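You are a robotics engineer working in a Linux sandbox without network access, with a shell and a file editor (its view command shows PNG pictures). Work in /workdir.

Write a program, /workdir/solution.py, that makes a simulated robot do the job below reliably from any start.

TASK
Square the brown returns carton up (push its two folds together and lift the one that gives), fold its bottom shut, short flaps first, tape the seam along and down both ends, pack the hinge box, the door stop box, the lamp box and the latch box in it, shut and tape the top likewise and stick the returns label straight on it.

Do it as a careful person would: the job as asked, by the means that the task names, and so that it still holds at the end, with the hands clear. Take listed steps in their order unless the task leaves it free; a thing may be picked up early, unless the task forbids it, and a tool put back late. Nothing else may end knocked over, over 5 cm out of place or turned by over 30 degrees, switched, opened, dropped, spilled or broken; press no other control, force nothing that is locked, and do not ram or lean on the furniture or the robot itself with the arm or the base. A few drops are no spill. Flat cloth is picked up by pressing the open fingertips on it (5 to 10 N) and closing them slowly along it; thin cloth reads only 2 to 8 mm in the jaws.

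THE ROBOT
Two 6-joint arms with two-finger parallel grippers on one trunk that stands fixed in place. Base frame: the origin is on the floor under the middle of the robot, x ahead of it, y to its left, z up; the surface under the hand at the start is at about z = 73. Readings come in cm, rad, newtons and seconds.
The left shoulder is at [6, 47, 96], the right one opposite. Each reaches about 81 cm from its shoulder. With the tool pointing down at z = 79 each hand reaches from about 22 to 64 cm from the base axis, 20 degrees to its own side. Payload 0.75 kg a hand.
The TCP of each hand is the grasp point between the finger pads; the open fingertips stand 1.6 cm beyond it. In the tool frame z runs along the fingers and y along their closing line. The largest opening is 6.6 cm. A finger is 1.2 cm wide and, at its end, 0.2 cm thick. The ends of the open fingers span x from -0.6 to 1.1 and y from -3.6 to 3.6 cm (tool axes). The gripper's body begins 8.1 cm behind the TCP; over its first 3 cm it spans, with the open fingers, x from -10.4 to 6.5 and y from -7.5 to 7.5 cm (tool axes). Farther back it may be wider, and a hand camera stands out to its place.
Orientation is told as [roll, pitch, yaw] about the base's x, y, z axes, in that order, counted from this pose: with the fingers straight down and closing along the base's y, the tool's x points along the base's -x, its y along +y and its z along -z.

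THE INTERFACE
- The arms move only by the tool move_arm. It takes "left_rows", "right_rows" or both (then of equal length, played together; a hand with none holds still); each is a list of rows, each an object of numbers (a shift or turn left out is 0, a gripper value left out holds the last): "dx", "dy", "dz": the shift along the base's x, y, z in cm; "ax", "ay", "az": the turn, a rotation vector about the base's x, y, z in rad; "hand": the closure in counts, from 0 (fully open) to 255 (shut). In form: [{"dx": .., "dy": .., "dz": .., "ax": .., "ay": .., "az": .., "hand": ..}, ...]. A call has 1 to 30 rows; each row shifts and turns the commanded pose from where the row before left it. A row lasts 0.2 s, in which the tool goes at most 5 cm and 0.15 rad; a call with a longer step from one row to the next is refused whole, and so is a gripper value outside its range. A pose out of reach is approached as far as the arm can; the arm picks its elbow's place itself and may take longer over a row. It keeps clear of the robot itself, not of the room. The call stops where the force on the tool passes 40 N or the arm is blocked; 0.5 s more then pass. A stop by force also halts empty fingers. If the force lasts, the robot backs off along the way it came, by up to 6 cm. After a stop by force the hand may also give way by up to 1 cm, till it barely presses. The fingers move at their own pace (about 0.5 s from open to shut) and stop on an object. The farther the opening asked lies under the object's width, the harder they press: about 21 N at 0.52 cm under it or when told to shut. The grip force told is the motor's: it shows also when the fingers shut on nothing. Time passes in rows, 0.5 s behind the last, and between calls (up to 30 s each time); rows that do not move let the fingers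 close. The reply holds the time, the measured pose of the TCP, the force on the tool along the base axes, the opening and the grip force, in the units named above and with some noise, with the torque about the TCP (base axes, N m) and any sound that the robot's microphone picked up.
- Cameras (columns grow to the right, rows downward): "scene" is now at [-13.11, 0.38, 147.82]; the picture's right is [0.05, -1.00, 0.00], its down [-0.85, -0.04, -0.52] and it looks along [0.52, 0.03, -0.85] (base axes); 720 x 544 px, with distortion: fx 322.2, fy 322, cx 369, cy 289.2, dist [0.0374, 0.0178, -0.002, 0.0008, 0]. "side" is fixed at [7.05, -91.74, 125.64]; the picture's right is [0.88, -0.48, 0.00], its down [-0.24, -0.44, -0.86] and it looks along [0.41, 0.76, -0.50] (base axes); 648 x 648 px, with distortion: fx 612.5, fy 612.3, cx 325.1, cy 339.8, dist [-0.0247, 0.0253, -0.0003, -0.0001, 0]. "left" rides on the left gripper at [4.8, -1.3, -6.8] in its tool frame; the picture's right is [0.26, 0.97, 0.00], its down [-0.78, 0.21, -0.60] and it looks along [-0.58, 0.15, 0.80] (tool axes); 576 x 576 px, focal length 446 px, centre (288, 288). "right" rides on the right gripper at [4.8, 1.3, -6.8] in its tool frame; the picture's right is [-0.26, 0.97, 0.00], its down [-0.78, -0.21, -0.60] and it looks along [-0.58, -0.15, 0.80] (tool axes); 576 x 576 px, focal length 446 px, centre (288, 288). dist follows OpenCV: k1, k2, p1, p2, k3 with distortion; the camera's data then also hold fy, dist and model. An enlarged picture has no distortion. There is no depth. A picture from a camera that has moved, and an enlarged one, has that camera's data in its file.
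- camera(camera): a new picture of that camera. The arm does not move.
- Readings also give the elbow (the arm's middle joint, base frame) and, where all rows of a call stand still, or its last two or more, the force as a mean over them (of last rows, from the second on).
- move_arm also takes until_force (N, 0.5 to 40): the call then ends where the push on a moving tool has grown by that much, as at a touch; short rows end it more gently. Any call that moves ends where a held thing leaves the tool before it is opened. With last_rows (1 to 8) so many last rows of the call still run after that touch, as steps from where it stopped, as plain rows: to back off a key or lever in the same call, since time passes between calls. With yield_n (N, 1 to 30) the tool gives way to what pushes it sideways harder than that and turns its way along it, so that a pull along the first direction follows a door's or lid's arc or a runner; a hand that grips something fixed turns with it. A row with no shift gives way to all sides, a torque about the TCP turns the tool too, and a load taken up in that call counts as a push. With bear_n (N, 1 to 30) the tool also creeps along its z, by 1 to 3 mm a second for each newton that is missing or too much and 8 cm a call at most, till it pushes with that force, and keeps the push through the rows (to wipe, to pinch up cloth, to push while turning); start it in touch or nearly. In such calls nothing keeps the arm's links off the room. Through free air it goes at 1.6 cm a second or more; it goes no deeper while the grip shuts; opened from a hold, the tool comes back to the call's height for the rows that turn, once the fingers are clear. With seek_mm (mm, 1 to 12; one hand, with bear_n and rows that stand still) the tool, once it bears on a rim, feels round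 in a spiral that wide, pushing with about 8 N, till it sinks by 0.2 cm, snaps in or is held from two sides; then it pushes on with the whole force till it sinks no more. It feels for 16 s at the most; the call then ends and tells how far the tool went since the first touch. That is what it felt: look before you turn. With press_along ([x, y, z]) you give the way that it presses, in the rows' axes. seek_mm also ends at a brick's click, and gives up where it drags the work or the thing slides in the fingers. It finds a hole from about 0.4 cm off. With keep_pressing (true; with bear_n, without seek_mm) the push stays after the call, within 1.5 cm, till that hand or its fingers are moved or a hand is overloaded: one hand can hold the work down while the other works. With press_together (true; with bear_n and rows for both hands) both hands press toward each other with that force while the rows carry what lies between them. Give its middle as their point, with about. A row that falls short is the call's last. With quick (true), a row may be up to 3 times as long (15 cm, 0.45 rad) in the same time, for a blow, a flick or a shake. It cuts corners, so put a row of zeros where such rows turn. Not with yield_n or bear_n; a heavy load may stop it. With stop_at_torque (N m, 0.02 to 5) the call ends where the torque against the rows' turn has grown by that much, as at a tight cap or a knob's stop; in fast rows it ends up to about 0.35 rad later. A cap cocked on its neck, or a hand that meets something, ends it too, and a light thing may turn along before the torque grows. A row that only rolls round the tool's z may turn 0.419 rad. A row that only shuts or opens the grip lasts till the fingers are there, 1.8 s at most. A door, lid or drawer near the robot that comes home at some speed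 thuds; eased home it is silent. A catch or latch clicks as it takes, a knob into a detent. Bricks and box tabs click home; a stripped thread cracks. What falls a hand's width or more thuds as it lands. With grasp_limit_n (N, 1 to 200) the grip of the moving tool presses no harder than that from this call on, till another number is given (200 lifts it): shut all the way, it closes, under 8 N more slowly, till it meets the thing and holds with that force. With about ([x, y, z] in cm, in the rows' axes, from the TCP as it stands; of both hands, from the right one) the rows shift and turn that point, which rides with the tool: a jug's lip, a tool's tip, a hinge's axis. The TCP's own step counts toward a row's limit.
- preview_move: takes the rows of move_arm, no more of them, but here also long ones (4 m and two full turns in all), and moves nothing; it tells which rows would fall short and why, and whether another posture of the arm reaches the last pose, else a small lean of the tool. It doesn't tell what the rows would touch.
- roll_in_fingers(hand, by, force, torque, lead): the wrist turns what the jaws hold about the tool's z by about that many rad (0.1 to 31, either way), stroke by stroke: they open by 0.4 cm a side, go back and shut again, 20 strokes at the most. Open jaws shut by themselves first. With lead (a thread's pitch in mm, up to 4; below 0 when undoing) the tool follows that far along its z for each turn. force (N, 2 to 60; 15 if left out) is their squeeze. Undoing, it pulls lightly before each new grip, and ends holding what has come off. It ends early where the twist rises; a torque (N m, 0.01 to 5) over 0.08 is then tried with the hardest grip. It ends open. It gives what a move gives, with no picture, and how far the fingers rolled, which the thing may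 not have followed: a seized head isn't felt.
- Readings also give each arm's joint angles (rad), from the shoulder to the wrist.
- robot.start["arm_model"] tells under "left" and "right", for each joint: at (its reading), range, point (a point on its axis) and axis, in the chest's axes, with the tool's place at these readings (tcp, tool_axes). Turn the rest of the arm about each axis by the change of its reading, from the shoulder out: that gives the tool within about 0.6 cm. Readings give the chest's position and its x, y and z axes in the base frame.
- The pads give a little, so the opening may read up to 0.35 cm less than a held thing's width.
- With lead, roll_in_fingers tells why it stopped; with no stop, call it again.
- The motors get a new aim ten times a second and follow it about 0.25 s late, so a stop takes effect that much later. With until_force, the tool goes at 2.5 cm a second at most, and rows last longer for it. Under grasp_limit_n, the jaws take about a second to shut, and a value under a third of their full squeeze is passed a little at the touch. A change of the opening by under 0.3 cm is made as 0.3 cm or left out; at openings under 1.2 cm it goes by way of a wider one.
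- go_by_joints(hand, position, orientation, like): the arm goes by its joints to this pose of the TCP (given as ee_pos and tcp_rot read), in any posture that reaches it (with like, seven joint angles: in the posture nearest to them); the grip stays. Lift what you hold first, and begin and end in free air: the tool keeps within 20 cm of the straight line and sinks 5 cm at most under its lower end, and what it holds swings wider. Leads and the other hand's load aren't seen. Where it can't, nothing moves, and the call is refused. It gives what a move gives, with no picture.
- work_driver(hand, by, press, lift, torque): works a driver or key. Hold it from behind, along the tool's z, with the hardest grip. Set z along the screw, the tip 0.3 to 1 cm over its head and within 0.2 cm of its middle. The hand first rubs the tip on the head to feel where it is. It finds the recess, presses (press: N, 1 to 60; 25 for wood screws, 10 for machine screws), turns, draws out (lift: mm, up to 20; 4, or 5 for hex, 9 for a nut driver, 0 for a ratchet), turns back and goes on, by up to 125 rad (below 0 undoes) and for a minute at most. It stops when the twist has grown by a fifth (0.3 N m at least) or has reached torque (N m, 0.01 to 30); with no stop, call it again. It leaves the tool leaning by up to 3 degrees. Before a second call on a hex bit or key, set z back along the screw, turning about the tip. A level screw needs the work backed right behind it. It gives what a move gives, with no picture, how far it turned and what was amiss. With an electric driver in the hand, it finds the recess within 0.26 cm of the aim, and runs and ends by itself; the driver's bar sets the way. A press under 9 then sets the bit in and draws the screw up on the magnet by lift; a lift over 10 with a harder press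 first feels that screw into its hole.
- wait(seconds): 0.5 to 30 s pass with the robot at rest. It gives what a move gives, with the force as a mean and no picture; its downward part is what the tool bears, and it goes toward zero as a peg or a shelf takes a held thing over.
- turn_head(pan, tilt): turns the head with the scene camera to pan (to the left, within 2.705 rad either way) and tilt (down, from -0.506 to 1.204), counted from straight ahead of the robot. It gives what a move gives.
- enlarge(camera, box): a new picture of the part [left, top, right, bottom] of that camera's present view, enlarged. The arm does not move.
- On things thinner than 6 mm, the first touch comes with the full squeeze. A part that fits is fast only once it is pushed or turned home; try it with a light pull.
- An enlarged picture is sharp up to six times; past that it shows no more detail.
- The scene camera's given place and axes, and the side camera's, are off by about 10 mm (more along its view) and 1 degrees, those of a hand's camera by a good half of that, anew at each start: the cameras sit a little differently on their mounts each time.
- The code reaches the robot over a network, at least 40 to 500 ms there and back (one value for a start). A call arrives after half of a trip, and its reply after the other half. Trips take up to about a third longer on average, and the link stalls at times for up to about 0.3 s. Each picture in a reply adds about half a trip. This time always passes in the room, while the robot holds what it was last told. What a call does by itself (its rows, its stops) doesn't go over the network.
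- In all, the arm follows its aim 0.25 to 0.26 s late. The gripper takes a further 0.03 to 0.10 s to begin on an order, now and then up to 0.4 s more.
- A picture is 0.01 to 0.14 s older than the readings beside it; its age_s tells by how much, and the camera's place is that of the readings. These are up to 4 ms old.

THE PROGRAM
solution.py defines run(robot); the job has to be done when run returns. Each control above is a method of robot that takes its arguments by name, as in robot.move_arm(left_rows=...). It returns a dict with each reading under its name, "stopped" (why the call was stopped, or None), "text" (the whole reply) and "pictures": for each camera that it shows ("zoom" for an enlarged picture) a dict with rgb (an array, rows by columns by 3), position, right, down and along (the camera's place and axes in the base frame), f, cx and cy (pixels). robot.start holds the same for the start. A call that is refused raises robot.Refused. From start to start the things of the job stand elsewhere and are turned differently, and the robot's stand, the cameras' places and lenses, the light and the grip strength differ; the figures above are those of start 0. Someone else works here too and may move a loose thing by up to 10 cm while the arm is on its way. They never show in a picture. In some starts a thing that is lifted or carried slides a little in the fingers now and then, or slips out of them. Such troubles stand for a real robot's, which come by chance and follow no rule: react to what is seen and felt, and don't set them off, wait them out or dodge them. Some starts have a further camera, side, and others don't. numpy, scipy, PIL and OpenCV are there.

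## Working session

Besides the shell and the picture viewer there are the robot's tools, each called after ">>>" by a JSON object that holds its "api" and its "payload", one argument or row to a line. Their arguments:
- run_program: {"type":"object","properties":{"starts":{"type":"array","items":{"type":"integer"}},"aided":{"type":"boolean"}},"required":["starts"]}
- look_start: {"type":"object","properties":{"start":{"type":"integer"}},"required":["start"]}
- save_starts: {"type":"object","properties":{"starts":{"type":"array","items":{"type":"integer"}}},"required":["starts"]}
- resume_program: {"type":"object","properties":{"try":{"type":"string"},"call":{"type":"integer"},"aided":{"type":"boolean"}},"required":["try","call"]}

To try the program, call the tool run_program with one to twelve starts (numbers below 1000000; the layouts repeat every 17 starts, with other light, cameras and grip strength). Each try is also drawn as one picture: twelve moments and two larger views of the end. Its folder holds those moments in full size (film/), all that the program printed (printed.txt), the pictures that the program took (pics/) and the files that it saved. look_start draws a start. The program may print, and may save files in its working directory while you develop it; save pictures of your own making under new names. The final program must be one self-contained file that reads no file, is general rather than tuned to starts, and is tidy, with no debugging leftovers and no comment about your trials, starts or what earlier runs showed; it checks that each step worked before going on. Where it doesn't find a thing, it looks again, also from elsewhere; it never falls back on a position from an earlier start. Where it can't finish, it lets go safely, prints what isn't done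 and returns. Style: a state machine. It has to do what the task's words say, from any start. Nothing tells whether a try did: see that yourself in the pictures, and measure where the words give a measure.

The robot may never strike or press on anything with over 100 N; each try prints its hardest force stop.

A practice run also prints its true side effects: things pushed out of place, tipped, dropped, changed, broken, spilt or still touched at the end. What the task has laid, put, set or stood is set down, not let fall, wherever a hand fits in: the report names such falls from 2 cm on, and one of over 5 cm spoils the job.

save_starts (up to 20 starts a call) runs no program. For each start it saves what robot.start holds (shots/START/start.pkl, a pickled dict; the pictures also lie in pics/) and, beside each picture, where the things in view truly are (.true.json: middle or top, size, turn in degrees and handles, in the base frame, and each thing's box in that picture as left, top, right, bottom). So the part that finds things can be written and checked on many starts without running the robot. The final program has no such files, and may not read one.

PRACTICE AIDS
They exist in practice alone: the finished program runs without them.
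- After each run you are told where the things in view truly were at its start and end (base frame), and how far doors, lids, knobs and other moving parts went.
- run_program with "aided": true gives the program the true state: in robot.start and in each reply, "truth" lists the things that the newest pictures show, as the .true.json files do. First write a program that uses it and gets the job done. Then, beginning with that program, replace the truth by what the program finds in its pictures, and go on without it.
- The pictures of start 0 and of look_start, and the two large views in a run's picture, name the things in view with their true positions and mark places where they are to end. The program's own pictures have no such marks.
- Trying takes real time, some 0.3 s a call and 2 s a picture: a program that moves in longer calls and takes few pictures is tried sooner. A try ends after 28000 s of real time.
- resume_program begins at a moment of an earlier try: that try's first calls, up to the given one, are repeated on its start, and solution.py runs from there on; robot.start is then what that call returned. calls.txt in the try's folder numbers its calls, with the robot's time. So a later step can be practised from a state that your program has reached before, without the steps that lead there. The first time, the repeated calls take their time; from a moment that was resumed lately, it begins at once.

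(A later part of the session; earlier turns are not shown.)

```bash
cd /workdir && sed -n 1,175p src/f_job.py; cat src/g_main.py
```

```text
SQUEEZE = Pose(np.array([0, -4.5, -5.3]), np.eye(3))


class Turning(Work):
    """Turns the taped carton over in two quarter turns."""

    def end_hold(self, hand, twist, gap=0.0):
        """A hand's fingertips square on its end wall, in the frame between the two hands."""
        sign, az = (-1, 0) if hand == LEFT else (1, 180)
        return tip(sign * (LONG / 2 + CARD + gap) * X, turn(X, twist) @ tool(az, 84))

    def lying(self, carton):
        return carton.but(x=PINCH_X, roll=-90)

    def quarter_turn(self, carton):
        """The frames between the hands from where the carton stands to where it lies."""
        start, end = carton.lid @ SQUEEZE, self.lying(carton).lid @ SQUEEZE
        return [start] + [start.toward(end, f).shifted(6 * Z) for f in np.linspace(0, 1, 7)] + [end]

    def best_twist(self, hand, way):
        """The room that a hand has on the way in its best twist, and that twist."""
        blocks, best = self.others(), (-99, 0)
        for twist in (75, 90, 45, 0, -30):
            poses = [way[0] @ self.end_hold(hand, twist, 3)] + [f @ self.end_hold(hand, twist) for f in way]
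            best = max(best, (self.arms.room(hand, poses + [poses[-1].back(3)], blocks, 4), twist))
            if best[0] > 1.5:
                break
        return best

    def turning_room(self, carton):
        way = self.quarter_turn(carton)
        rim = way[0].local(outline(carton.blocks()))
        return min(gap_between(np.concatenate([f.at(rim) for f in way]), self.others() + FURNITURE[1:]),
                   *(self.best_twist(hand, way)[0] for hand in HANDS))

    def lay_on_side(self):
        """Both hands take the carton between them and lay it down with its open end toward the robot."""
        arms, carton = self.arms, self.look(place=5, yaw=10)
        places = [carton.but(x=43.5, y=self.home.y + aside, yaw=yaw) for yaw in (-86, -92) for aside in (2, -1, 5)]
        goal = self.best("turn the carton", places, self.turning_room, enough=1.3)
        if self.turning_room(carton) < min(self.turning_room(goal), 1.3) - 0.7 and not carton.lies_at(goal, 1, 3):
            self.shove(goal)
            return self.lay_on_side
        way = self.quarter_turn(carton)
        twist = {hand: self.best_twist(hand, way)[1] for hand in HANDS}
        for hand in HANDS:
            arms.grip(hand, 4)
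            self.travel(hand, [way[0] @ self.end_hold(hand, twist[hand], 3)]
                        + [f @ self.end_hold(hand, twist[hand]) for f in way])
        self.unmoved()
        way = self.quarter_turn(self.carton)
        arms.reach(**{hand: way[0] @ self.end_hold(hand, twist[hand], 0.8) for hand in HANDS})
        arms.carry_between([way[0]] * 9, 7)
        if abs(norm(arms.pose(LEFT).p - arms.pose(RIGHT).p) - LONG - 2 * CARD - 3.2) > 1.8:
            raise Trouble("the carton is not between the hands")
        arms.carry_between(way[:1] + between(way[0], way[1:-1], 0.8, 0.09), 7)
        self.carton, self.stage = self.lying(self.carton).turned_over(), PACKING
        down = Pose(level(arms.middle(), way[-1].p[2] - 0.7), way[-1].R)
        arms.carry_between([Pose(arms.middle(), down.R).toward(down, f) for f in np.linspace(0, 1, 12)], 7)
        arms.glide(**{hand: arms.pose(hand).back(4) for hand in HANDS})
        self.park()
        return self.set_upright

    def lift_by_flap(self, carton, skew, roll):
        """The right hand's way from before the upper flap of the lying carton to where it has stood the carton up."""
        def edge(c):
            return Pose(c.flap(FAR).at((0, FLAP / 2, 0)), c.pose.R)

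        stood = carton.but(roll=0, far=0).at_place_of(self.home)
        start, end = edge(carton), edge(stood)
        pinch = tip(start.p + 2.6 * carton.m, tool(carton.yaw + 90 + skew, 90, roll))
        held = start.inverse() @ pinch.turned(carton.e, -15, pinch.p)
        turning = [(start.toward(end, f), edge(carton.toward(stood, f)).p[2]) for f in np.linspace(0.15, 1, 7)]
        hang = [Pose(level(pose.p, height + 2.8), pose.R) @ held for pose, height in turning]
        return [(start @ held).back(5), start @ held] + hang + [end @ held]

    def best_lift(self, carton):
        blocks, best = self.others(), (-99, None)
        for skew, roll in itertools.product((-15, -30, 0, -45), (-90, 90)):
            way = self.lift_by_flap(carton, skew, roll)
            best = max(best, (self.arms.room(RIGHT, way, blocks, 4) - 1, way), key=lambda b: b[0])
            if best[0] > 1.5:
                break
        return best

    def set_upright(self):
        """Pinches the upper flap, lets the carton hang by it and sets it down with its open end up."""
        arms, carton = self.arms, self.look(place=5, yaw=10, roll=15, flaps=10)
        if abs(carton.roll - 90) > 20:
            raise Trouble("the carton does not lie on its side")
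        room, way = self.best_lift(carton)
        if room < -1.8:
            raise Trouble("there is no room to stand the carton up")
        arms.grip(RIGHT, 4)
        self.travel(RIGHT, way)
        self.unmoved()
        arms.reach(right=way[1])
        if arms.grip(RIGHT, 0) < 0.05:
            raise Trouble("the upper flap is not in the fingers")
        arms.glide(right=way[2:-1], step=1.5, twist=0.07)
        arms.reach(right=way[-1], step=0.7)
        self.carton = carton.but(roll=0).at_place_of(self.home)
        arms.grip(RIGHT, 4)
        arms.rise(RIGHT, 6)
        self.park(RIGHT)
        if abs(self.look(place=4, yaw=10, roll=10, flaps=15).roll) > 10:
            raise Trouble("the carton does not stand upright")
        return self.pack


SLOTS = ((0.7, 1, 5), (-6.6, 1, 28), (-6.6, -1, 28), (0.7, -1, 5))
SLOT_ROLL, BOX_GRIP = 16, 10


class Packing(Work):
    """Packs the boxes with the right hand; the left one brings them within its reach."""

    @property
    def due(self):
        return next(name for name in BOXES if name not in self.packed)

    def box_grasp(self, box, flip, tilt, along=0.0):
        foot = box.pose.p[2] - box.half[2]
        up = max(2.4 if foot < BENCH + 0.2 else 2.9, 2 * box.half[2] - 1.8)
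        return Pose(level(box.pose.at(along * X), foot + up), tool(azimuth(box.pose.R[:, 0]) + flip, tilt))

    def grasp_room(self, hand, grasp):
        blocks = self.others(self.due) + self.carton.blocks()
        return self.arms.room(hand, [grasp.shifted(8 * Z), grasp], blocks, self.box_opening())

    def box_opening(self):
        return min(2 * self.boxes[self.due].half[1] + 1.8, JAW)

    def right_grasp(self, box):
        """The room for the right hand's better grasp of a box, and that grasp."""
        grasps = [self.box_grasp(box, flip, SLOTS[len(self.packed)][2]) for flip in (0, 180)]
        return max(((self.grasp_room(RIGHT, grasp), grasp) for grasp in grasps), key=lambda b: b[0])

    def pack(self):
        if len(self.packed) == len(BOXES):
            self.stage = TOP
            return self.fold_short_flaps
        if not self.look(place=3, yaw=8, flaps=8).lies_at(self.home, 3.5, 10):
            return self.take_far_flap
        if max(self.carton.near, self.carton.far) > 3.5:
            return self.spread_flap
        return self.stow if self.right_grasp(self.find_box(self.due))[0] > 0.5 else self.hand_over

    def pick_box(self, hand, grasp):
        arms, name = self.arms, self.due
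        box = self.boxes[name]
        arms.grip(hand, self.box_opening())
        self.travel(hand, [grasp.shifted(8 * Z), grasp])
        seen = self.eyes.box_below(hand, name, box)
        if seen is None or norm(seen.pose.p - box.pose.p) > 0.9:
            raise Trouble(f"the {name} has been moved")
        arms.reach(**{hand: grasp.shifted(3.5 * Z)})
        arms.reach(**{hand: grasp}, step=1)
        if abs(arms.grip(hand, 0, BOX_GRIP) - 2 * box.half[1] + 0.15) > 0.5:
            raise Trouble(f"the {name} is not in the fingers")
        arms.carry(hand, [*grasp.local(box.pose.p), 3.5])
        self.box_taken = grasp
        arms.glide(**{hand: grasp.shifted(8 * Z)}, step=1.5)

    def put_box(self, hand, pose, gap):
        arms = self.arms
        if arms.opening(hand) < 2 * self.boxes[self.due].half[1] - 0.7:
            raise Trouble(f"the {self.due} has slipped out")
        arms.glide(**{hand: pose.shifted(Z)}, step=1.2, until_force=22)
        arms.settle(hand)
        arms.glide(**{hand: Push(pose, -2 * Z)}, step=0.4)
        arms.grip(hand, arms.opening(hand) + gap)
        arms.carry(hand)


MOST_VISITS, MOST_TROUBLES = 16, 24
LEFT_TO_DO = ("squaring the carton up and shutting and taping its bottom", "turning it over", "packing the boxes",
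              "shutting and taping its top", "sticking the label on")


class Job(Opening, Shutting, Taping, Turning, Packing, Labelling):
    """The state machine: each state does one step, checks it and names the next state."""

    def survey(self):
        for hand in HANDS:
            self.arms.travel(hand, PARK[hand], UNSEEN)
        self.eyes.calibrate()
        return self.take_in

    def take_in(self):
        self.carton = self.eyes.find_flat_carton()
        self.find_things()
        self.board = board_block(self.gun)
        return self.drag_flat

    def find_things(self):
        self.find_gun()
        for name in BOXES:
            if name not in self.packed:
                self.find_box(name)
        self.tray = self.eyes.tray(self.tray or tray_under(self.boxes.values()))
        if not self.label_off:
            self.label = self.eyes.label(self.label, self.carton)

    def withdraw(self, hand):
        """Draws a hand a little way back from whatever it touches."""
        arms, pose = self.arms, self.arms.pose(hand)
        arms.take_stock(hand)
        if 0.05 < arms.opening(hand) < 1 and not len(arms.load[hand]):
            arms.grip(hand, 3)
        space = Space(hand, arms.carried(hand), FURNITURE + self.others() + self.carton.blocks())
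        away = unit(level(pose.p - self.carton.pose.p))
        starts = pose.back(4), pose.shifted(4 * Z), pose.shifted(3 * away), pose.shifted(-3 * away)
        ways = [[start, raised(hand, start, 8, arms.posture(hand))] for start in starts]

        def cramped(way):
            postures = follow(hand, arms.posture(hand), way)
            if postures is None or joint_room(postures).min() < -0.03:
                return np.inf
            return np.maximum(1 - space.gaps(postures)[1], 0).sum((1, 2)).mean()

        way = min(ways, key=cramped)
        if np.isfinite(cramped(way)) and space.room(arms.posture(hand)) < 3:
            arms.move(**{hand: way}, step=1, until_force=25)

    def clear_hands(self):
        """Puts down what the hands hold and takes them away."""
        arms = self.arms
        if self.gun is None and len(arms.load[RIGHT]) and arms.opening(RIGHT) > 1:
            self.park(LEFT)
            self.put_gun_back()
        for hand in HANDS:
            if len(arms.load[hand]) and self.stage == PACKING and arms.opening(hand) > 2:
                self.put_box_back(hand)
            arms.carry(hand)
        self.park()

    def recover(self):
        """Frees the hands, and goes on from how things are seen to stand."""
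        if self.board is None:
            return self.take_in if self.eyes.calibrated else self.survey
        self.withdraw(RIGHT)
        self.withdraw(LEFT)
        if self.label_off and len(self.arms.load[LEFT]):
            return self.lay_label
        self.clear_hands()
        rolls = (0,) if self.stage >= TOP else (0, 90, -90, 180)
        self.carton = self.eyes.carton_anyhow(self.carton, rolls, self.stage in (BOTTOM, TOP))
        if self.stage == PACKING and self.box_taken and abs(self.carton.roll) < 45:
            self.look_inside()
            self.park(RIGHT)
        self.find_things()
        return self.next_step()

    def next_step(self):
        carton = self.carton
        lying = abs(abs(carton.roll) - 90) < 45
        if self.stage == LABELLING:
            return self.press_label if self.label_off else self.peel_label
        if self.stage == PACKING and abs(carton.roll) > 135:
            self.carton, self.stage = carton.turned_over(), TURNING
        elif self.stage == TURNING and lying:
            self.carton, self.stage = carton.turned_over(), PACKING
        elif self.stage == BOTTOM and not -45 < carton.roll < 135:
            self.carton = carton.turned_over()
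        if self.stage == TURNING:
            return self.lay_on_side
        if lying:
            return self.set_upright if carton.corner > 55 else self.push_out if carton.corner > 10 else self.drag_flat
        if self.stage == PACKING:
            return self.pack
        if self.taped:
            return self.see_gun_back
        if min(carton.near, carton.far) > 35:
            return self.hold_long_flaps
        return self.hold_far_flap if carton.far > 35 else self.fold_short_flaps

    def step(self, state):
        try:
            return state()
        except self.mishaps as trouble:
            print(f"{state.__name__}: {trouble}")
            self.troubles += 1
            return self.recover

    def give_up(self):
        print("Not done:", "; ".join(LEFT_TO_DO[self.stage:]) + ".")
        try:
            if self.board is not None:
                self.withdraw(RIGHT)
                self.withdraw(LEFT)
                self.clear_hands()
        except self.mishaps as trouble:
            print(f"The hands are not clear: {trouble}")


def run(robot):
    job, visits = Job(robot), Counter()
    state = job.survey
    while state:
        visits[state.__name__, job.stage] += 1
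        if job.troubles > MOST_TROUBLES or max(visits.values()) > MOST_VISITS:
            return job.give_up()
        state = job.step(state)
    if not job.gun_in_place:
        print("Not done: putting the tape gun back.")
```

```bash
cd /workdir && cat src/d_look.py src/c_things.py
```

```text
# ---------------------------------------------------------------- the eyes

GLANCES = (HEAD, (-0.65, 0.95), (0.35, 0.95))
ON_BENCH, PLAIN = (1, 1, 0, 0, 0, 6), 0.33
HALF_TURN, FULL_TURN = range(-180, 0, 15), range(-180, 180, 15)
AS_IT_IS = (Pose(np.zeros(3), np.eye(3)),)
EITHER_WAY = [Pose(aside * Y, turn(Z, angle)) for angle in (0, 180) for aside in (0, 1.1, -1.1)]


def anywhere(places):
    return True


class Eyes(Cameras):
    """Finds the things of the job in the pictures."""

    def __init__(self, arms):
        super().__init__(arms)
        self.card, self.overviews, self.screen = 0.11, {}, None

    def sight(self, camera, middle=None, radius=None, loads=True):
        """A new picture; the arms may be in the way, and so may the carton while it is set as a screen."""
        view = self.picture(camera) if camera in HANDS else self.close_up(middle, radius)
        balls = [arm_balls(hand, self.arms.posture(hand), self.arms.carried(hand) if loads else
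                           hand_balls(hand, self.arms.opening(hand))) for hand in HANDS]
        return Sight(view, self.tints[camera], self.card, [np.concatenate(part) for part in zip(*balls)], self.screen)

    def overview(self, glance):
        """Pictures of the whole bench, or of one end of it, which serve till something has moved."""
        self.turn_head(*glance)
        now = self.arms.reply["t"]
        if now not in self.overviews:
            ys = (-52, -15, 22) if glance == HEAD else (-65, -30) if glance[0] < 0 else (15, 50)
            self.overviews = {now: [self.sight("scene", (45, y, BENCH), 29) for y in ys]}
        return self.overviews[now]

    def examine(self, solid, guess, doubts=ON_BENCH, camera="scene", pivot=None, starts=AS_IT_IS):
        """A close look at a thing where it is thought to be: its pose and its tally."""
        low, high = solid.corners.min(0), solid.corners.max(0)
        sight = self.sight(camera, guess.at((low + high) / 2), norm(high - low) / 2 + 3, loads=False)
        fit, pivot = SolidFit(sight, solid, self.rng), (low + high) / 2 if pivot is None else pivot
        return max((fit.refine(guess @ start, doubts, pivot) for start in starts), key=lambda found: found[1].worth[0])

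    def candidates(self, solids, height, yaws, plausible=anywhere):
        """Where a thing may be, the likelier places first: from the head, turned three ways, and from the hands."""
        for camera, glance in [("scene", glance) for glance in GLANCES] + [(hand, HEAD) for hand in HANDS]:
            found, sights = [], [self.sight(camera)] if camera in HANDS else self.overview(glance)
            for solid, sight in itertools.product(solids, sights):
                fit = SolidFit(sight, solid, self.rng)
                found += [(*fit.refine(pose, ON_BENCH, solid.corners.mean(0)), solid)
                          for pose in fit.search(height, yaws, plausible)]
            found.sort(key=lambda f: -f[1].worth[0])
            for pose, _, solid in [f for f in found if f[1].quality > 0.15][:4]:
                for viewpoint in dict.fromkeys([("scene", HEAD), (camera, glance)]):
                    self.turn_head(*viewpoint[1])
                    yield pose, solid, viewpoint[0]

    def find(self, name, solids, height, yaws, near=None, plausible=anywhere, carton=None, starts=AS_IT_IS):
        """Looks for a thing where it was, and then everywhere; gives its pose and the shape that it has."""
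        self.screen = carton
        try:
            for guess, solid, camera in itertools.chain([(near, solids[0], "scene")] * (near is not None),
                                                        self.candidates(solids, height, yaws, plausible)):
                pose, tally = self.examine(solid, guess, camera=camera, starts=starts)
                stayed = near is not None and norm(pose.p - near.p) < 0.8
                in_view = tally.area[0] > (0.15 if stayed else 0.5) * tally.whole
                if in_view and tally.quality > (0.2 if stayed else 0.6 if guess is near else PLAIN):
                    return pose, solid
        finally:
            self.screen = None
            self.turn_head(*HEAD)
        raise Trouble(f"the {name} is nowhere to be seen")

    def gun(self, near, carton):
        """The gun on the bench; one that has fallen may lie on its other side or stand on an edge."""
        solids = [GUN_SOLID]
        if near is not None:
            solids = sorted(solids + FALLEN_GUNS, key=lambda solid: -solid.rest.R[2] @ near.R[2])
            near = near @ solids[0].rest.inverse()
        pose, solid = self.find("tape gun", solids, BENCH + GUN_HEIGHT, FULL_TURN, near,
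                                lambda places: places[:, 1] < 10, carton)
        return pose @ solid.rest

    def held_gun(self, guess, droop):
        """The gun in the fingers, between whose pads it may have slid and turned."""
        pose, tally = self.examine(GUN_SOLID, guess, (0.12 * droop, 0.25, 0.12 * droop, 1.5, droop, 2.5), pivot=GUN_HELD.p)
        if tally.quality < 0.2 and tally.area[0] > 60:
            raise Trouble("the tape gun does not sit in the fingers as it should")
        return pose if tally.quality > PLAIN and tally.area[0] > 45 else guess

    def label(self, near, carton):
        pose = self.find("label", [FEEDER_SOLID], BENCH + FEEDER[2], FULL_TURN, near, carton=carton)[0]
        return self.loose_label(pose, (0.5, 0.5, 0, 0, 0, 2)) or pose

    def loose_label(self, guess, doubts=(1.5, 1.5, 0, 0, 0, 6)):
        """The label where it lies or is held, or None if it is not about there."""
        pose, tally = self.examine(LABEL_SOLID, guess, doubts)
        return pose if tally.quality > 0.25 and tally.votes[0] > 12 else None

    def tray(self, near):
        """The tray where it was, unless it plainly stands elsewhere; the boxes and the carton may hide most of it."""
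        pose, tally = self.examine(TRAY_SOLID, near)
        if tally.quality < 0.2 or norm(pose.p - near.p) > 1.2:
            nearby = self.candidates([TRAY_SOLID], BENCH, HALF_TURN, lambda places: norm(places - near.p) < 15)
            for guess, _, camera in nearby:
                pose, tally = self.examine(TRAY_SOLID, guess, camera=camera)
                if tally.quality > PLAIN and tally.area[0] > 0.4 * tally.whole:
                    near = pose
                    break
            self.turn_head(*HEAD)
        return near

    def box(self, name, near, tray, carton, gun):
        """A box on the bench or in the tray, but not in the carton or on the tape gun; it may have tipped over."""
        a, b, c = size = BOXES[name] if near is None else tuple(2 * near.half)
        sizes = [size] + ([] if near is None else [(max(a, c), min(a, c), b), (max(b, c), min(b, c), a)])
        foot = None if near is None else near.pose.shifted(-near.half[2] * Z)
        solids = [box_solid(name, size) for size in sizes]
        elsewhere = gun_blocks(gun) + [standing(Pose(level(carton.pose.p, BENCH), turn(Z, carton.yaw)), (LONG, WIDE, 9))]
        foot, solid = self.find(name, solids, BENCH + TRAY_FLOOR, FULL_TURN, foot,
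                                lambda places: clearances(places + 2 * Z, elsewhere) > 1, carton, EITHER_WAY)
        in_tray = tray is None or gap_between(foot.p + 0.5 * Z, [standing(tray, TRAY)]) < 0
        ray = foot.p - self.lens.pose.p
        foot = foot.shifted(ray / ray[2] * (BENCH + TRAY_FLOOR * in_tray - foot.p[2]))
        return standing(foot, sizes[[s is solid for s in solids].index(True)])

    def box_below(self, hand, name, box):
        """The box as a hand's camera sees it from close above, or None if it is not about there."""
        size = tuple(2 * box.half)
        foot, tally = self.examine(box_solid(name, size), box.pose.shifted(-box.half[2] * Z), camera=hand)
        return standing(foot, size) if tally.quality > 0.25 else None

    def contents(self, carton):
        """The boxes that the right hand's camera sees in the open carton."""
        sight = self.sight(RIGHT)
        grid = np.moveaxis(np.mgrid[-11.5:12:0.5, -8:8.5:0.5, -2:-1][..., 0], 0, -1)
        pixels = sight.view.pixels(carton.pose.at(grid))
        return [name for name, colour in BOX_COLOURS.items() if sample(sight.shades[colour], pixels).sum() / 4 > 3]

    def fit_carton(self, sight, guess, place=2.0, yaw=5.0, corner=2.0, roll=0.0, flaps=8.0):
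        flaps *= guess.corner > 18 or abs(guess.roll) < 45
        short = flaps * (min(guess.near, guess.far) < 35)
        doubts = np.array([place, place, yaw, roll, corner, flaps, flaps, short, short, 0, 0, 0, 0])
        return CartonFit(sight, self.rng).refine(guess, doubts)

    def carton(self, guess, **doubts):
        sight = self.sight("scene", guess.pose.p, 24)
        fits = [self.fit_carton(sight, guess, **doubts) for _ in range(2)]
        carton, tally = max(fits, key=lambda fit: fit[1].worth[0])
        if tally.quality < PLAIN:
            raise Trouble("the carton does not stand as it should")
        return carton

    def find_flat_carton(self):
        """Finds the flat carton, and notes the hue of its card."""
        pose = self.find("carton", [FLAT_SOLID], BENCH, HALF_TURN)[0]
        sight = self.sight("scene", pose.p, 27)
        grid = np.moveaxis(np.mgrid[-16:17, -10:11, 0:1][..., 0], 0, -1)
        self.card = float(np.median(sample(sight.hues[..., 0], sight.view.pixels(pose.at(grid)))))
        return self.carton(Carton(*pose.p[:2], wrap(azimuth(pose.R[:, 0]) + 90, 180) - 90, **FLAT))

    def carton_anyhow(self, guess, rolls, may_spring):
        """The carton wherever it has got to, also if it has fallen over or its flaps have sprung back."""
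        def best(sight, guesses):
            fits = [self.fit_carton(sight, c, 4, 15, 10 if may_spring else 2, 0, 25 * may_spring) for c in guesses]
            return max(fits, key=lambda fit: fit[1].worth[0] - 4 * unlikeliness(np.subtract(fit[0], guess)[3:9], 25))

        shapes = [guess.but(roll=roll) for roll in rolls]
        if may_spring:
            sprung = ((0, 0, 0), (0, 0, 50), (0, 55, 90), (55, 55, 90))
            shapes += [guess.but(roll=0, near=a, far=b, left=c, right=c) for a, b, c in sprung]
        if guess.corner < 80:
            shapes += [guess.but(roll=90, corner=a, near=0, far=0) for a in (2, 15)]
        carton, tally = best(self.sight("scene", guess.pose.p, 27), shapes)
        for pose, *_ in self.candidates([HEAP_SOLID], BENCH, HALF_TURN) if tally.quality < 0.5 else ():
            place = Carton(*pose.p[:2], wrap(azimuth(pose.R[:, 0]) + 60, 180) - 60)
            turned = place.but(yaw=wrap(place.yaw + 150, 180) - 60)
            guesses = [c.at_place_of(p) for c in shapes for p in (place, turned)]
            carton, tally = best(self.sight("scene", pose.p + 7 * Z, 27), guesses)
            if tally.quality > 0.45:
                break
        self.turn_head(*HEAD)
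        if tally.quality < 0.45:
            raise Trouble("the carton is nowhere to be seen")
        return carton

    def tape_shows(self, sight, carton, stations):
        """How far the colour at each station (s, z) of the seam differs from that of the card on both sides of it."""
        across = np.array([-1.5, -0.8, 0.8, 1.5, -6, -5, -4, 4, 5, 6])
        points = carton.lid.at([[(s, t, z) for t in across] for s, z in stations])
        seen = sample(blur(sight.hues, 1), sight.view.pixels(points))
        return norm((np.median(seen[:, :4], 1) - np.median(seen[:, 4:], 1)) * (1, 0.4, 0.1))

    def taped_end(self, carton):
        return self.tape_shows(self.sight(RIGHT), carton, [(LONG / 2 + CARD, z) for z in (-1, -3, -5)]).min() > 0.045

    def taped_seam(self, carton):
        stations = [(-LONG / 2 - CARD, z) for z in (-1, -3, -5)] + [(s, CARD) for s in range(-11, 12, 2)]
        return self.tape_shows(self.sight("scene", carton.pose.p, 20), carton, stations).min() > 0.045


# ---------------------------------------------------------------- the things of the job

LONG, WIDE, FLAP, CARD, SPREAD = 24.0, 17.0, 8.5, 0.35, 12.5
WALL = np.array([10.1, 10.1, 9.4, 9.4])
SPAN = np.array([LONG, LONG, WIDE, WIDE])
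PANEL_HALVES = np.vstack([np.c_[SPAN + CARD, WALL, [CARD] * 4]] + [np.c_[SPAN - 0.6, [FLAP] * 4, [CARD] * 4]] * 2) / 2
NEAR, FAR, LEFT_END, RIGHT_END = range(4)
CORNERS = np.array([(-1, -1), (1, -1), (1, 1), (-1, 1)])


class Carton(NamedTuple):
    """The tube's middle and turn, its corner angle, and the flaps at the end being worked on and at the other end.

    Its axes are e (along the long walls, to the right), m (from the near wall to the far one) and u (toward the end
    being worked on). At roll 0 that end is up, at roll 90 it faces the robot. A flap is shut at 90.
    """
    x: float
    y: float
    yaw: float
    roll: float = 0.0
    corner: float = 90.0
    near: float = 0.0
    far: float = 0.0
    left: float = 0.0
    right: float = 0.0
    other_near: float = 0.0
    other_far: float = 0.0
    other_left: float = 0.0
    other_right: float = 0.0

    @property
    def pose(self):
        return Pose(carton_panels(np.array(self))[0][:4].mean(0), turn(Z, self.yaw) @ turn(X, self.roll))

    @property
    def e(self):
        return heading(self.yaw)

    @property
    def m(self):
        return heading(self.yaw + 90)

    @property
    def lid(self):
        """The frame in the middle of the working end, level with the hinges of its long flaps."""
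        return self.pose @ Pose(WALL[0] / 2 * Z, np.eye(3))

    def but(self, **changes):
        return self._replace(**changes)

    def toward(self, other, share):
        return Carton(*np.array(self) + share * (np.array(other) - self))

    def at_place_of(self, other):
        return self.but(x=other.x, y=other.y, yaw=other.yaw)

    def lies_at(self, other, distance, angle):
        return np.hypot(self.x - other.x, self.y - other.y) < distance and abs(self.yaw - other.yaw) < angle

    def pushed(self, side, along, distance):
        """The places that the standing carton slides through when a wall is pushed at a point along it."""
        way = [self]
        for _ in range(6):
            now, wall = way[-1], way[-1].wall(side)
            lever = np.cross(wall.R[:, 2], wall.at((along, 0, 0)) - now.pose.p)[2]
            step = distance / 6 / (1 + (lever / SPREAD) ** 2)
            way.append(now.but(x=now.x - step * wall.R[0, 2], y=now.y - step * wall.R[1, 2],
                               yaw=now.yaw + np.degrees(step * lever / SPREAD ** 2)))
        return way

    def turned_over(self):
        return Carton(self.x, self.y, self.yaw, wrap(self.roll + 180), 180 - self.corner, self.other_far,
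                      self.other_near, self.other_left, self.other_right, self.far, self.near, self.left, self.right)

    def blocks(self):
        return [Block(Pose(p, R), half) for p, R, half in zip(*carton_panels(np.array(self)), PANEL_HALVES)]

    def wall(self, side):
        return self.blocks()[side].pose

    def flap(self, side):
        return self.blocks()[4 + side].pose


def carton_panels(v):
    """Middles and axes (along, across, outward) of the 4 walls and 8 flaps, for one carton or many, on the bench."""
    c, s, zero = cos(v[..., 4]), sin(v[..., 4]), np.zeros_like(v[..., 4])
    d, side = np.stack([c, s, zero], -1), np.stack([-s, c, zero], -1)
    e, m, u = (np.broadcast_to(a, d.shape) for a in (X, Y, Z))
    along, out, up = np.stack([e, e, d, d], -2), np.stack([-m, m, side, -side], -2), np.stack([u] * 4, -2)
    wall = np.stack([-WIDE * d, WIDE * d, -LONG * e, LONG * e], -2) / 2 + CARD / 2 * out
    middles, frames = [wall], [np.stack([along, up, out], -1)]
    for end, angle in ((up, v[..., 5:9, None]), (-up, v[..., 9:13, None])):
        across = cos(angle) * end - sin(angle) * out
        middles.append(wall + WALL[:, None] / 2 * end + FLAP / 2 * across)
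        frames.append(np.stack([along, across, cos(angle) * out + sin(angle) * end], -1))
    R = spin(2, np.radians(v[..., 2])) @ spin(0, np.radians(v[..., 3]))
    middles, frames = np.concatenate(middles, -2) @ np.swapaxes(R, -1, -2), R[..., None, :, :] @ np.concatenate(frames, -3)
    lowest = (middles[..., 2] - (abs(frames[..., 2, :]) * PANEL_HALVES).sum(-1)).min(-1)
    return middles + np.stack([v[..., 0], v[..., 1], BENCH - lowest], -1)[..., None, :], frames


BOXES = {"hinge box": (6.4, 4.0, 3.0), "door stop box": (6.0, 4.0, 4.0), "lamp box": (5.0, 4.4, 5.8),
         "latch box": (6.6, 3.6, 3.4)}
BOX_COLOURS = dict(zip(BOXES, ("blue", "green", "yellow", "red")))
TRAY, TRAY_FLOOR = (20.0, 15.0, 1.2), 0.4
FEEDER, LABEL, LABEL_AHEAD = (11.8, 12.0, 7.5), (11.4, 7.6), 2.6

# The tape gun's frame lies in the middle of its handle: x toward the head, y to the side of the roll.
GUN_HEIGHT, GUN_WEIGHT, GUN_MIDDLE = 2.9, 4.0, np.array([11.5, 1.8, 0])
ROLL, ROLL_RADIUS = np.array([13.1, 2.8, 0]), 5.4
ROLLER, ROLLER_RADIUS = np.array([23.5, -3.3, 0]), 1.2
GUN_BALLS = np.array([(-4.5, 0, 0, 1.9), (-1.5, 0, 0, 1.9), (*ROLL, 5.9), (19.5, -1, 0, 3), (22.8, -2.4, 1.4, 2),
                      (22.8, -2.4, -1.4, 2)])


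def standing(foot, size):
    """The block of a thing that stands on the origin of its frame."""
    return Block(foot.shifted(size[2] / 2 * Z), np.array(size) / 2)


def tray_under(boxes):
    """Where to look for the tray in which the boxes stand side by side."""
    yaw = azimuth(sum(heading(2 * azimuth(box.pose.R[:, 0])) for box in boxes)) / 2
    return Pose(level(np.mean([box.pose.p for box in boxes], 0)) + BENCH * Z, turn(Z, yaw))


def gun_blocks(gun):
    parts = [block((0, 0, -0.65), (12, 2, 4.5)), block((20, -1.5, 0), (9, 5, 5.8))]
    parts += [block(ROLL, (10.6, 5.3, 5.4), az) for az in (0, 60, 120)]
    return [Block(gun @ part.pose, part.half) for part in parts]


def feeder_blocks(label):
    """The feeder under a label, whose x points away from the edge that stands free."""
    return [Block(label @ Pose(np.array([LABEL_AHEAD, 0, -FEEDER[2] / 2]), np.eye(3)), np.array(FEEDER) / 2),
            Block(label, np.array([*LABEL, 0.2]) / 2)]


def board_block(gun):
    """Where the leaning board with the leaflet may stand: beyond the tape gun's head."""
    return Block(placing((-5, 0, -25), (max(59, gun.p[0] + 25.5), -20, BENCH), turn(Y, 15)), np.array([5, 30, 25.0]))


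def clearances(points, blocks):
    """Each point's distance from the nearest block; below 0 inside one."""
    out = np.array([abs(b.pose.local(points)) - b.half for b in blocks])
    return (norm(np.maximum(out, 0)) + np.minimum(out.max(-1), 0)).min(0)


def gap_between(points, blocks):
    return clearances(points, blocks).min()


def outline(blocks):
    """Points along the edges of the blocks."""
    rim = np.concatenate([np.linspace(a, b, 6, endpoint=False) for a, b in zip(CORNERS, np.roll(CORNERS, -1, 0))])
    return np.concatenate([b.pose.at(np.c_[rim * b.half[:2], np.zeros(len(rim))]) for b in blocks])
```

```bash
cd /workdir && sed -n 280,306p src/e_job.py; cat src/d_fit.py; cat dev/w4.py; ls runs/117_start55/pics | sed -n '1,400p' | tr '\n' ' ' | tail -c 1500; cat runs/117_start55/printed.txt
```

```text
        R = tool(carton.yaw + (carton.corner - 100) / 2 + skew, tilt, roll)
        return Push(tip(wall.at((-3, 2.8, 0.5 + gap)), R), -3 * wall.R[:, 2] * (gap <= 0))

    def take_far_flap(self):
        arms, carton = self.arms, self.carton
        pinch = self.flap_pinch(carton, 2, 3)
        way = [raised(RIGHT, pinch, 5), pinch, self.flap_pinch(carton.at_place_of(self.home), 2, 0)]
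        if not arms.postures_for(RIGHT, way, False):
            self.shove(carton.at_place_of(self.home))
            return self.at_open_end
        arms.grip(RIGHT, 4)
        self.travel(RIGHT, way)
        self.unmoved()
        arms.reach(right=pinch)
        return self.pinch_far_flap

    def pinch_far_flap(self):
        if self.arms.grip(RIGHT, 0) < 0.05:
            raise Trouble("the far flap is not in the fingers")
        return self.square_up

    def push_left_wall(self, along):
        """Pushes the left wall past square, further each time, while the right hand holds the far flap."""
        arms, now, others = self.arms, self.carton, self.others()
        way = [now.but(corner=a) for a in np.linspace(now.corner, self.overbend, 9)]
        after = now.but(corner=np.clip(self.overbend - 45, now.corner, 90))



# ---------------------------------------------------------------- fitting shapes to pictures

SIGMAS = COARSE, MEDIUM, FINE = 3, 1.3, 0.3
LEDGE = np.c_[(12, 0) + CORNERS * (6, 62), [83.3] * 4]


def widen(mask, by):
    return cv2.dilate(np.uint8(mask), np.ones((2 * by + 1,) * 2, np.uint8)) > 0


def ramp(value, low, high):
    return np.clip((value - low) / (high - low), 0, 1)


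class Sight:
    """A picture's colours, counted from those of the bench, and where the robot is in the way."""

    def __init__(self, view, tint, card, balls, carton=None):
        small = cv2.resize(view.rgb, None, fx=0.5, fy=0.5, interpolation=cv2.INTER_AREA)
        self.view = view = View(small, view.pose, view.f / 2, (view.centre - 0.5) / 2)
        red, warm, light = cv2.split(hues(blur(small, 0.8)) - tint)
        blue, lime = ramp(-warm, 0.33, 0.43), ramp(warm - 2 * red, 0.35, 0.6)
        grey = np.maximum(ramp(-warm, 0.1, 0.18) * ramp(-red, -0.1, 0) * (1 - blue), ramp(-light, 1.5, 1.8))
        self.shades = {
            "blue": blue, "green": lime * (red < -0.12), "yellow": lime * (red > -0.12), "grey": grey,
            "red": ramp(red - warm, 0.3, 0.55), "shadow": ramp(-light, 0.7, 1),
            "white": grey * ramp(light, -0.15, 0.15), "dark": grey * ramp(-light, 0, 0.2),
            "orange": ramp(red + 0.11 * np.minimum(light, -0.3), card + 0.02, card + 0.07) * (light > -1.4) * (warm > 0),
            "brown": ramp(red + 0.05 * np.clip(light + 0.4, 0, 0.5) - min(card, 0.125), -0.06, -0.02),
            "dim": ramp(-light, 1.25, 1.4), "sheen": ramp(red - warm / 3, 0.05, 0.08) * ramp(light, -0.2, -0.1)}
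        self.vivid = sum(self.shades[colour] for colour in BOX_COLOURS.values()) > 0.5
        self.hues, self.dim = np.dstack([red, warm, light]), light < -2.2
        screen = np.zeros(small.shape[:2], np.uint8)
        for centre, radius in zip(*balls):
            depth = view.pose.local(centre)[2]
            if depth > 5:
                cv2.circle(screen, view.pixels(centre).astype(int), int(view.f * (1.2 * radius + 1) / depth), 1, -1)
        if view.pose.local(LEDGE)[:, 2].min() > 5:
            cv2.fillConvexPoly(screen, view.pixels(LEDGE).astype(np.int32), 1)
        metal = (red < -0.065) | (warm < -0.1) | (red < 0.04) & (light < -0.9)
        self.hidden = widen((screen > 0) & metal & ~self.vivid, 2)
        if carton is not None and view.pose.local(outline(carton.blocks()))[:, 2].min() > 3:
            cv2.fillConvexPoly(screen, cv2.convexHull(view.pixels(outline(carton.blocks())).astype(np.int32)), 2)
            self.hidden |= (screen == 2) & (self.shades["orange"] < 0.5) & ~self.vivid & ~metal

    def edges(self, where):
        """How clear an edge each pixel lies on, as a vector at twice the angle of its normal."""
        logs = np.log(blur(self.view.rgb, 0.6) + 12)
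        channels = np.stack([logs.mean(-1), 2.5 * blur(logs[..., 0] - logs[..., 1], 0.7)], -1)
        dy, dx = np.gradient(channels, axis=(0, 1))
        a, b, energy = (blur(v.sum(-1), 0.6) for v in (dx * dx - dy * dy, 2 * dx * dy, dx * dx + dy * dy))
        return np.stack([a, b], -1) * (blur(widen(where, 3), 1) / (2.5 * blur(energy, 2.5) + 0.03 ** 2))[..., None]


class Tally(NamedTuple):
    """For each shape: its colours' votes, its area in view, its cm of edge found and in view, its whole area."""
    votes: np.ndarray
    area: np.ndarray
    found: np.ndarray
    length: np.ndarray
    whole: float = 0.0

    @property
    def worth(self):
        return 0.4 * self.votes + self.found - 0.2 * self.length

    @property
    def quality(self):
        """From about 0 for a shape that is not there to 1 for one whose colours and edges all show."""
        return float(min(self.votes[0] / (self.area[0] + 3), 1.3 * self.found[0] / (self.length[0] + 3)))


class Fit:
    """Scores shapes by the edges found along their lines, and by the votes of the pixels that their faces cover."""

    def __init__(self, sight, where, unseen, rng):
        self.view, self.rng = sight.view, rng
        maps = np.dstack([sight.edges(where), ~unseen])
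        self.maps = {sigma: blur(maps, sigma) * np.float32([*[np.hypot(1, sigma / 1.2) ** 0.7] * 2, 1]) for sigma in SIGMAS}

    def scale(self, points):
        return self.view.f / self.view.pose.local(points)[..., 2].mean()

    def support(self, points, steps, weights, sigma):
        """The cm of edge found, and the cm in view, along short steps at the points of each shape."""
        pixels = self.view.pixels(points)
        dx, dy = np.moveaxis(self.view.pixels(points + steps) - pixels, -1, 0)
        a, b, seen = np.moveaxis(sample(self.maps[sigma], pixels), -1, 0)
        length = np.hypot(dx, dy) + 1e-6
        weights = weights * seen * length / self.scale(points)
        return (weights * (a * (dy * dy - dx * dx) - 2 * b * dx * dy) / length ** 2).sum(-1), weights.sum(-1)

    def climb(self, score, start, spread, sigmas, count):
        """Draws trials round a guess and closes in on the best ones."""
        free = np.flatnonzero(spread)
        best, mean, shape = start, start, np.diag(np.asarray(spread, float)[free] ** 2)
        for sigma in sigmas:
            trials = np.tile(mean, (count, 1))
            trials[2:, free] += self.rng.normal(size=(count - 2, len(free))) @ np.linalg.cholesky(shape).T
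            trials[1] = best
            elite = trials[np.argsort(-score(trials, sigma))[:count // 7]]
            steps = (elite - mean)[:, free]
            best, mean = elite[0], elite.mean(0)
            shape = 0.25 * shape + 0.75 * (0.5 * steps.T @ steps / len(steps) + 0.5 * np.cov(steps.T))
        return best


def unlikeliness(off, doubts):
    return np.log1p((off / (np.asarray(doubts) + 1e-6)) ** 2 / 2).sum(-1)


class CartonFit(Fit):
    def __init__(self, sight, rng):
        brown, covered = sight.shades["brown"], sight.shades["orange"] > 0.5
        super().__init__(sight, blur(brown, 1.5) > 0.6, sight.hidden | widen(covered | sight.vivid, 3), rng)
        sure = ~(sight.hidden | covered | sight.vivid | sight.dim | (sight.shades["white"] > 0.5))
        self.votes = cv2.resize(np.float32(np.dstack([(2 * brown - 1) * sure, sure])), None, fx=0.5, fy=0.5,
                                interpolation=cv2.INTER_AREA)

    def cover(self, faces):
        """The votes and the area, in square cm, under each carton's faces."""
        sums = []
        for polygons in np.round((self.view.pixels(faces) / 2 - 0.25) * 16).astype(np.int32):
            mask = np.zeros(self.votes.shape[:2], np.uint8)
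            for polygon in polygons:
                cv2.fillConvexPoly(mask, polygon, 1, cv2.LINE_8, 4)
            sums.append(np.array(cv2.mean(self.votes, mask)[:2]) * cv2.countNonZero(mask))
        return np.transpose(sums) * (2 / self.scale(faces)) ** 2

    def tally(self, cartons, sigma, count=6):
        """The panels may hide one another's edges, and a fold shows as an edge only as far as it is bent."""
        middles, frames = carton_panels(cartons)
        weights = np.ones((len(cartons), 12, 4))
        weights[:, :4, 1::2], weights[:, 4:, 0] = 0.5, 0
        weights[:, :4, 2], weights[:, :4, 0] = ramp(abs(cartons[:, 5:9]), 0, 40), ramp(abs(cartons[:, 9:]), 0, 40)
        facing = (frames[..., 2] * unit(self.view.pose.p - middles)).sum(-1)
        middles = middles + frames[..., 2] * (CARD / 4 * np.clip(4 * facing, -1, 1))[..., None]
        weights[..., 1:] *= ramp(abs(facing), 0.02, 0.16)[..., None]
        corners = middles[..., None, :] + (CORNERS * PANEL_HALVES[:, None, :2]) @ np.swapaxes(frames[..., :2], -1, -2)
        steps = np.repeat((np.roll(corners, -1, -2) - corners)[..., None, :] / count, count, -2)
        points = (corners[..., None, :] + (np.arange(count)[:, None] + 0.5) * steps).reshape(len(cartons), -1, 3)
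        weights = np.repeat(weights.reshape(len(cartons), -1), count, -1)
        used = weights.any(0)
        points, steps, weights = points[:, used], steps.reshape(points.shape)[:, used], weights[:, used]
        into = np.float32(np.swapaxes(frames, -1, -2))
        eye = into @ np.float32(self.view.pose.p - middles)[..., None]
        rays = into @ np.swapaxes(np.float32(points - self.view.pose.p), -1, -2)[:, None]
        behind = (eye[..., 2, :] + rays[..., 2, :]) * np.sign(eye[..., 2, :]) < -0.28
        share = -eye[..., 2, :] / np.where(behind, rays[..., 2, :], 1)
        for axis in (0, 1):
            behind &= abs(eye[..., axis, :] + share * rays[..., axis, :]) < np.float32(PANEL_HALVES[:, axis, None])
        return Tally(*self.cover(corners), *self.support(points, steps, weights * ~behind.any(1), sigma))

    def refine(self, guess, doubts):
        """The carton that fits best, where each of its numbers may be off by about its doubt, and its tally."""
        guess = np.array(guess)

        def score(cartons, sigma):
            crossed = np.minimum(cartons[:, 5:7].max(1) - 20, 82 - cartons[:, 7:9].min(1))
            impossible = np.maximum([crossed, cartons[:, 5:7].max(1) - 91, 2 * (2 - cartons[:, 4])], 0).sum(0)
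            return self.tally(cartons, sigma).worth - 2 * impossible - 8 * unlikeliness(cartons - guess, doubts)

        best = self.climb(score, guess, doubts * (np.arange(13) < 5), [COARSE] * 6, 120)
        for sigma, spread in ((MEDIUM, [0.6, 0.6, 2, 2, 2] + [4] * 8), (FINE, [0.15, 0.15, 0.5, 0.7, 0.7] + [1.5] * 8)):
            for flap in 5 + np.flatnonzero(doubts[5:]):
                trials = np.tile(best, (70, 1))
                trials[1:, flap] = np.linspace(-30, 140, 69)
                best = trials[np.argmax(score(trials, MEDIUM))]
            best = self.climb(score, best, np.minimum(doubts, spread), [sigma] * 6, 120)
        return Carton(*best), self.tally(best[None], FINE)
exec(open('/workdir/dev/off.py').read())
def thaw2(r,state,nth=0):
    j,T=thaw(r,state,nth); SHOULDER.update({h:SHOULDER_AS_TOLD[h]+j.arms.shift[h] for h in HANDS}); return j
def shot(r,n): return [s for s in pk(rundir(r)+'/shots.pkl') if s['n']==n][0]
if __name__=='__main__':
  for r,n,k in (('099_start0',890,1),('099_start8',1019,-5)):
    j=thaw2(r,'tape_left_end',-1); a=j.arms; a.reply=shot(r,n)['reply']; c=j.carton
    print(r,'steady',c.lid.local(a.pose(LEFT).at(1.6*Z)),a.posture(LEFT),a.force(LEFT))
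    q=nearest_posture(LEFT,raised(LEFT,a.pose(LEFT),6,a.posture(LEFT)),a.posture(LEFT)); print(' risen',c.lid.local(forward(LEFT,q).at(1.6*Z)),q)
    J=[x for x in pk(rundir(r)+'/states.pkl') if x[0]=='recover']; 
    for i,x in enumerate(J):
        if x[1]>n: break
    j2=thaw2(r,'recover',i); b=j2.arms
    for h in HANDS: print(' after',h,b.pose(h).p,c.lid.local(b.pose(h).at(1.6*Z)),b.posture(h),b.force(h))
    print(' park',inverse(LEFT,PARK[LEFT]))
580_zoom.png 583_zoom.json 583_zoom.png 596_zoom.json 596_zoom.png 604_zoom.json 604_zoom.png 605_zoom.json 605_zoom.png 608_right.json 608_right.png 611_zoom.json 611_zoom.png 612_zoom.json 612_zoom.png 616_zoom.json 616_zoom.png 622_zoom.json 622_zoom.png 630_zoom.json 630_zoom.png 640_zoom.json 640_zoom.png 645_zoom.json 645_zoom.png 652_zoom.json 652_zoom.png 653_zoom.json 653_zoom.png 654_zoom.json 654_zoom.png 655_zoom.json 655_zoom.png 656_zoom.json 656_zoom.png 657_zoom.json 657_zoom.png 658_zoom.json 658_zoom.png 659_zoom.json 659_zoom.png 660_zoom.json 660_zoom.png 661_zoom.json 661_zoom.png 666_zoom.json 666_zoom.png 672_zoom.json 672_zoom.png 673_zoom.json 673_zoom.png 674_zoom.json 674_zoom.png 675_zoom.json 675_zoom.png 676_zoom.json 676_zoom.png 677_zoom.json 677_zoom.png 678_zoom.json 678_zoom.png 679_zoom.json 679_zoom.png 680_zoom.json 680_zoom.png 681_zoom.json 681_zoom.png 682_zoom.json 682_zoom.png 683_zoom.json 683_zoom.png 684_zoom.json 684_zoom.png 685_zoom.json 685_zoom.png 686_zoom.json 686_zoom.png 687_zoom.json 687_zoom.png 688_zoom.json 688_zoom.png 690_zoom.json 690_zoom.png 691_zoom.json 691_zoom.png 692_zoom.json 692_zoom.png 693_zoom.json 693_zoom.png 694_zoom.json 694_zoom.png 695_zoom.json 695_zoom.png 696_zoom.json 696_zoom.png 697_zoom.json 697_zoom.png 698_zoom.json 698_zoom.png 699_zoom.json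 699_zoom.png 700_zoom.json 700_zoom.png 701_zoom.json 701_zoom.png 702_zoom.json 702_zoom.png 703_zoom.json 703_zoom.png 704_zoom.json 704_zoom.png open_up: the carton has not opened
open_up: the carton has not opened
open_up: the carton has not opened
open_up: the carton has not opened
open_up: the carton has not opened
set_upright: the upper flap is not in the fingers
set_upright: the upper flap is not in the fingers
take_far_flap: there is no room to push the carton
take_far_flap: there is no room to push the carton
take_far_flap: there is no room to push the carton
take_far_flap: there is no room to push the carton
take_far_flap: there is no room to push the carton
take_far_flap: there is no room to push the carton
take_far_flap: there is no room to push the carton
take_far_flap: there is no room to push the carton
take_far_flap: there is no room to push the carton
take_far_flap: there is no room to push the carton
take_far_flap: there is no room to push the carton
take_far_flap: there is no room to push the carton
take_far_flap: there is no room to push the carton
take_far_flap: there is no room to push the carton
take_far_flap: there is no room to push the carton
Not done: packing the boxes; shutting and taping its top; sticking the label on.
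```

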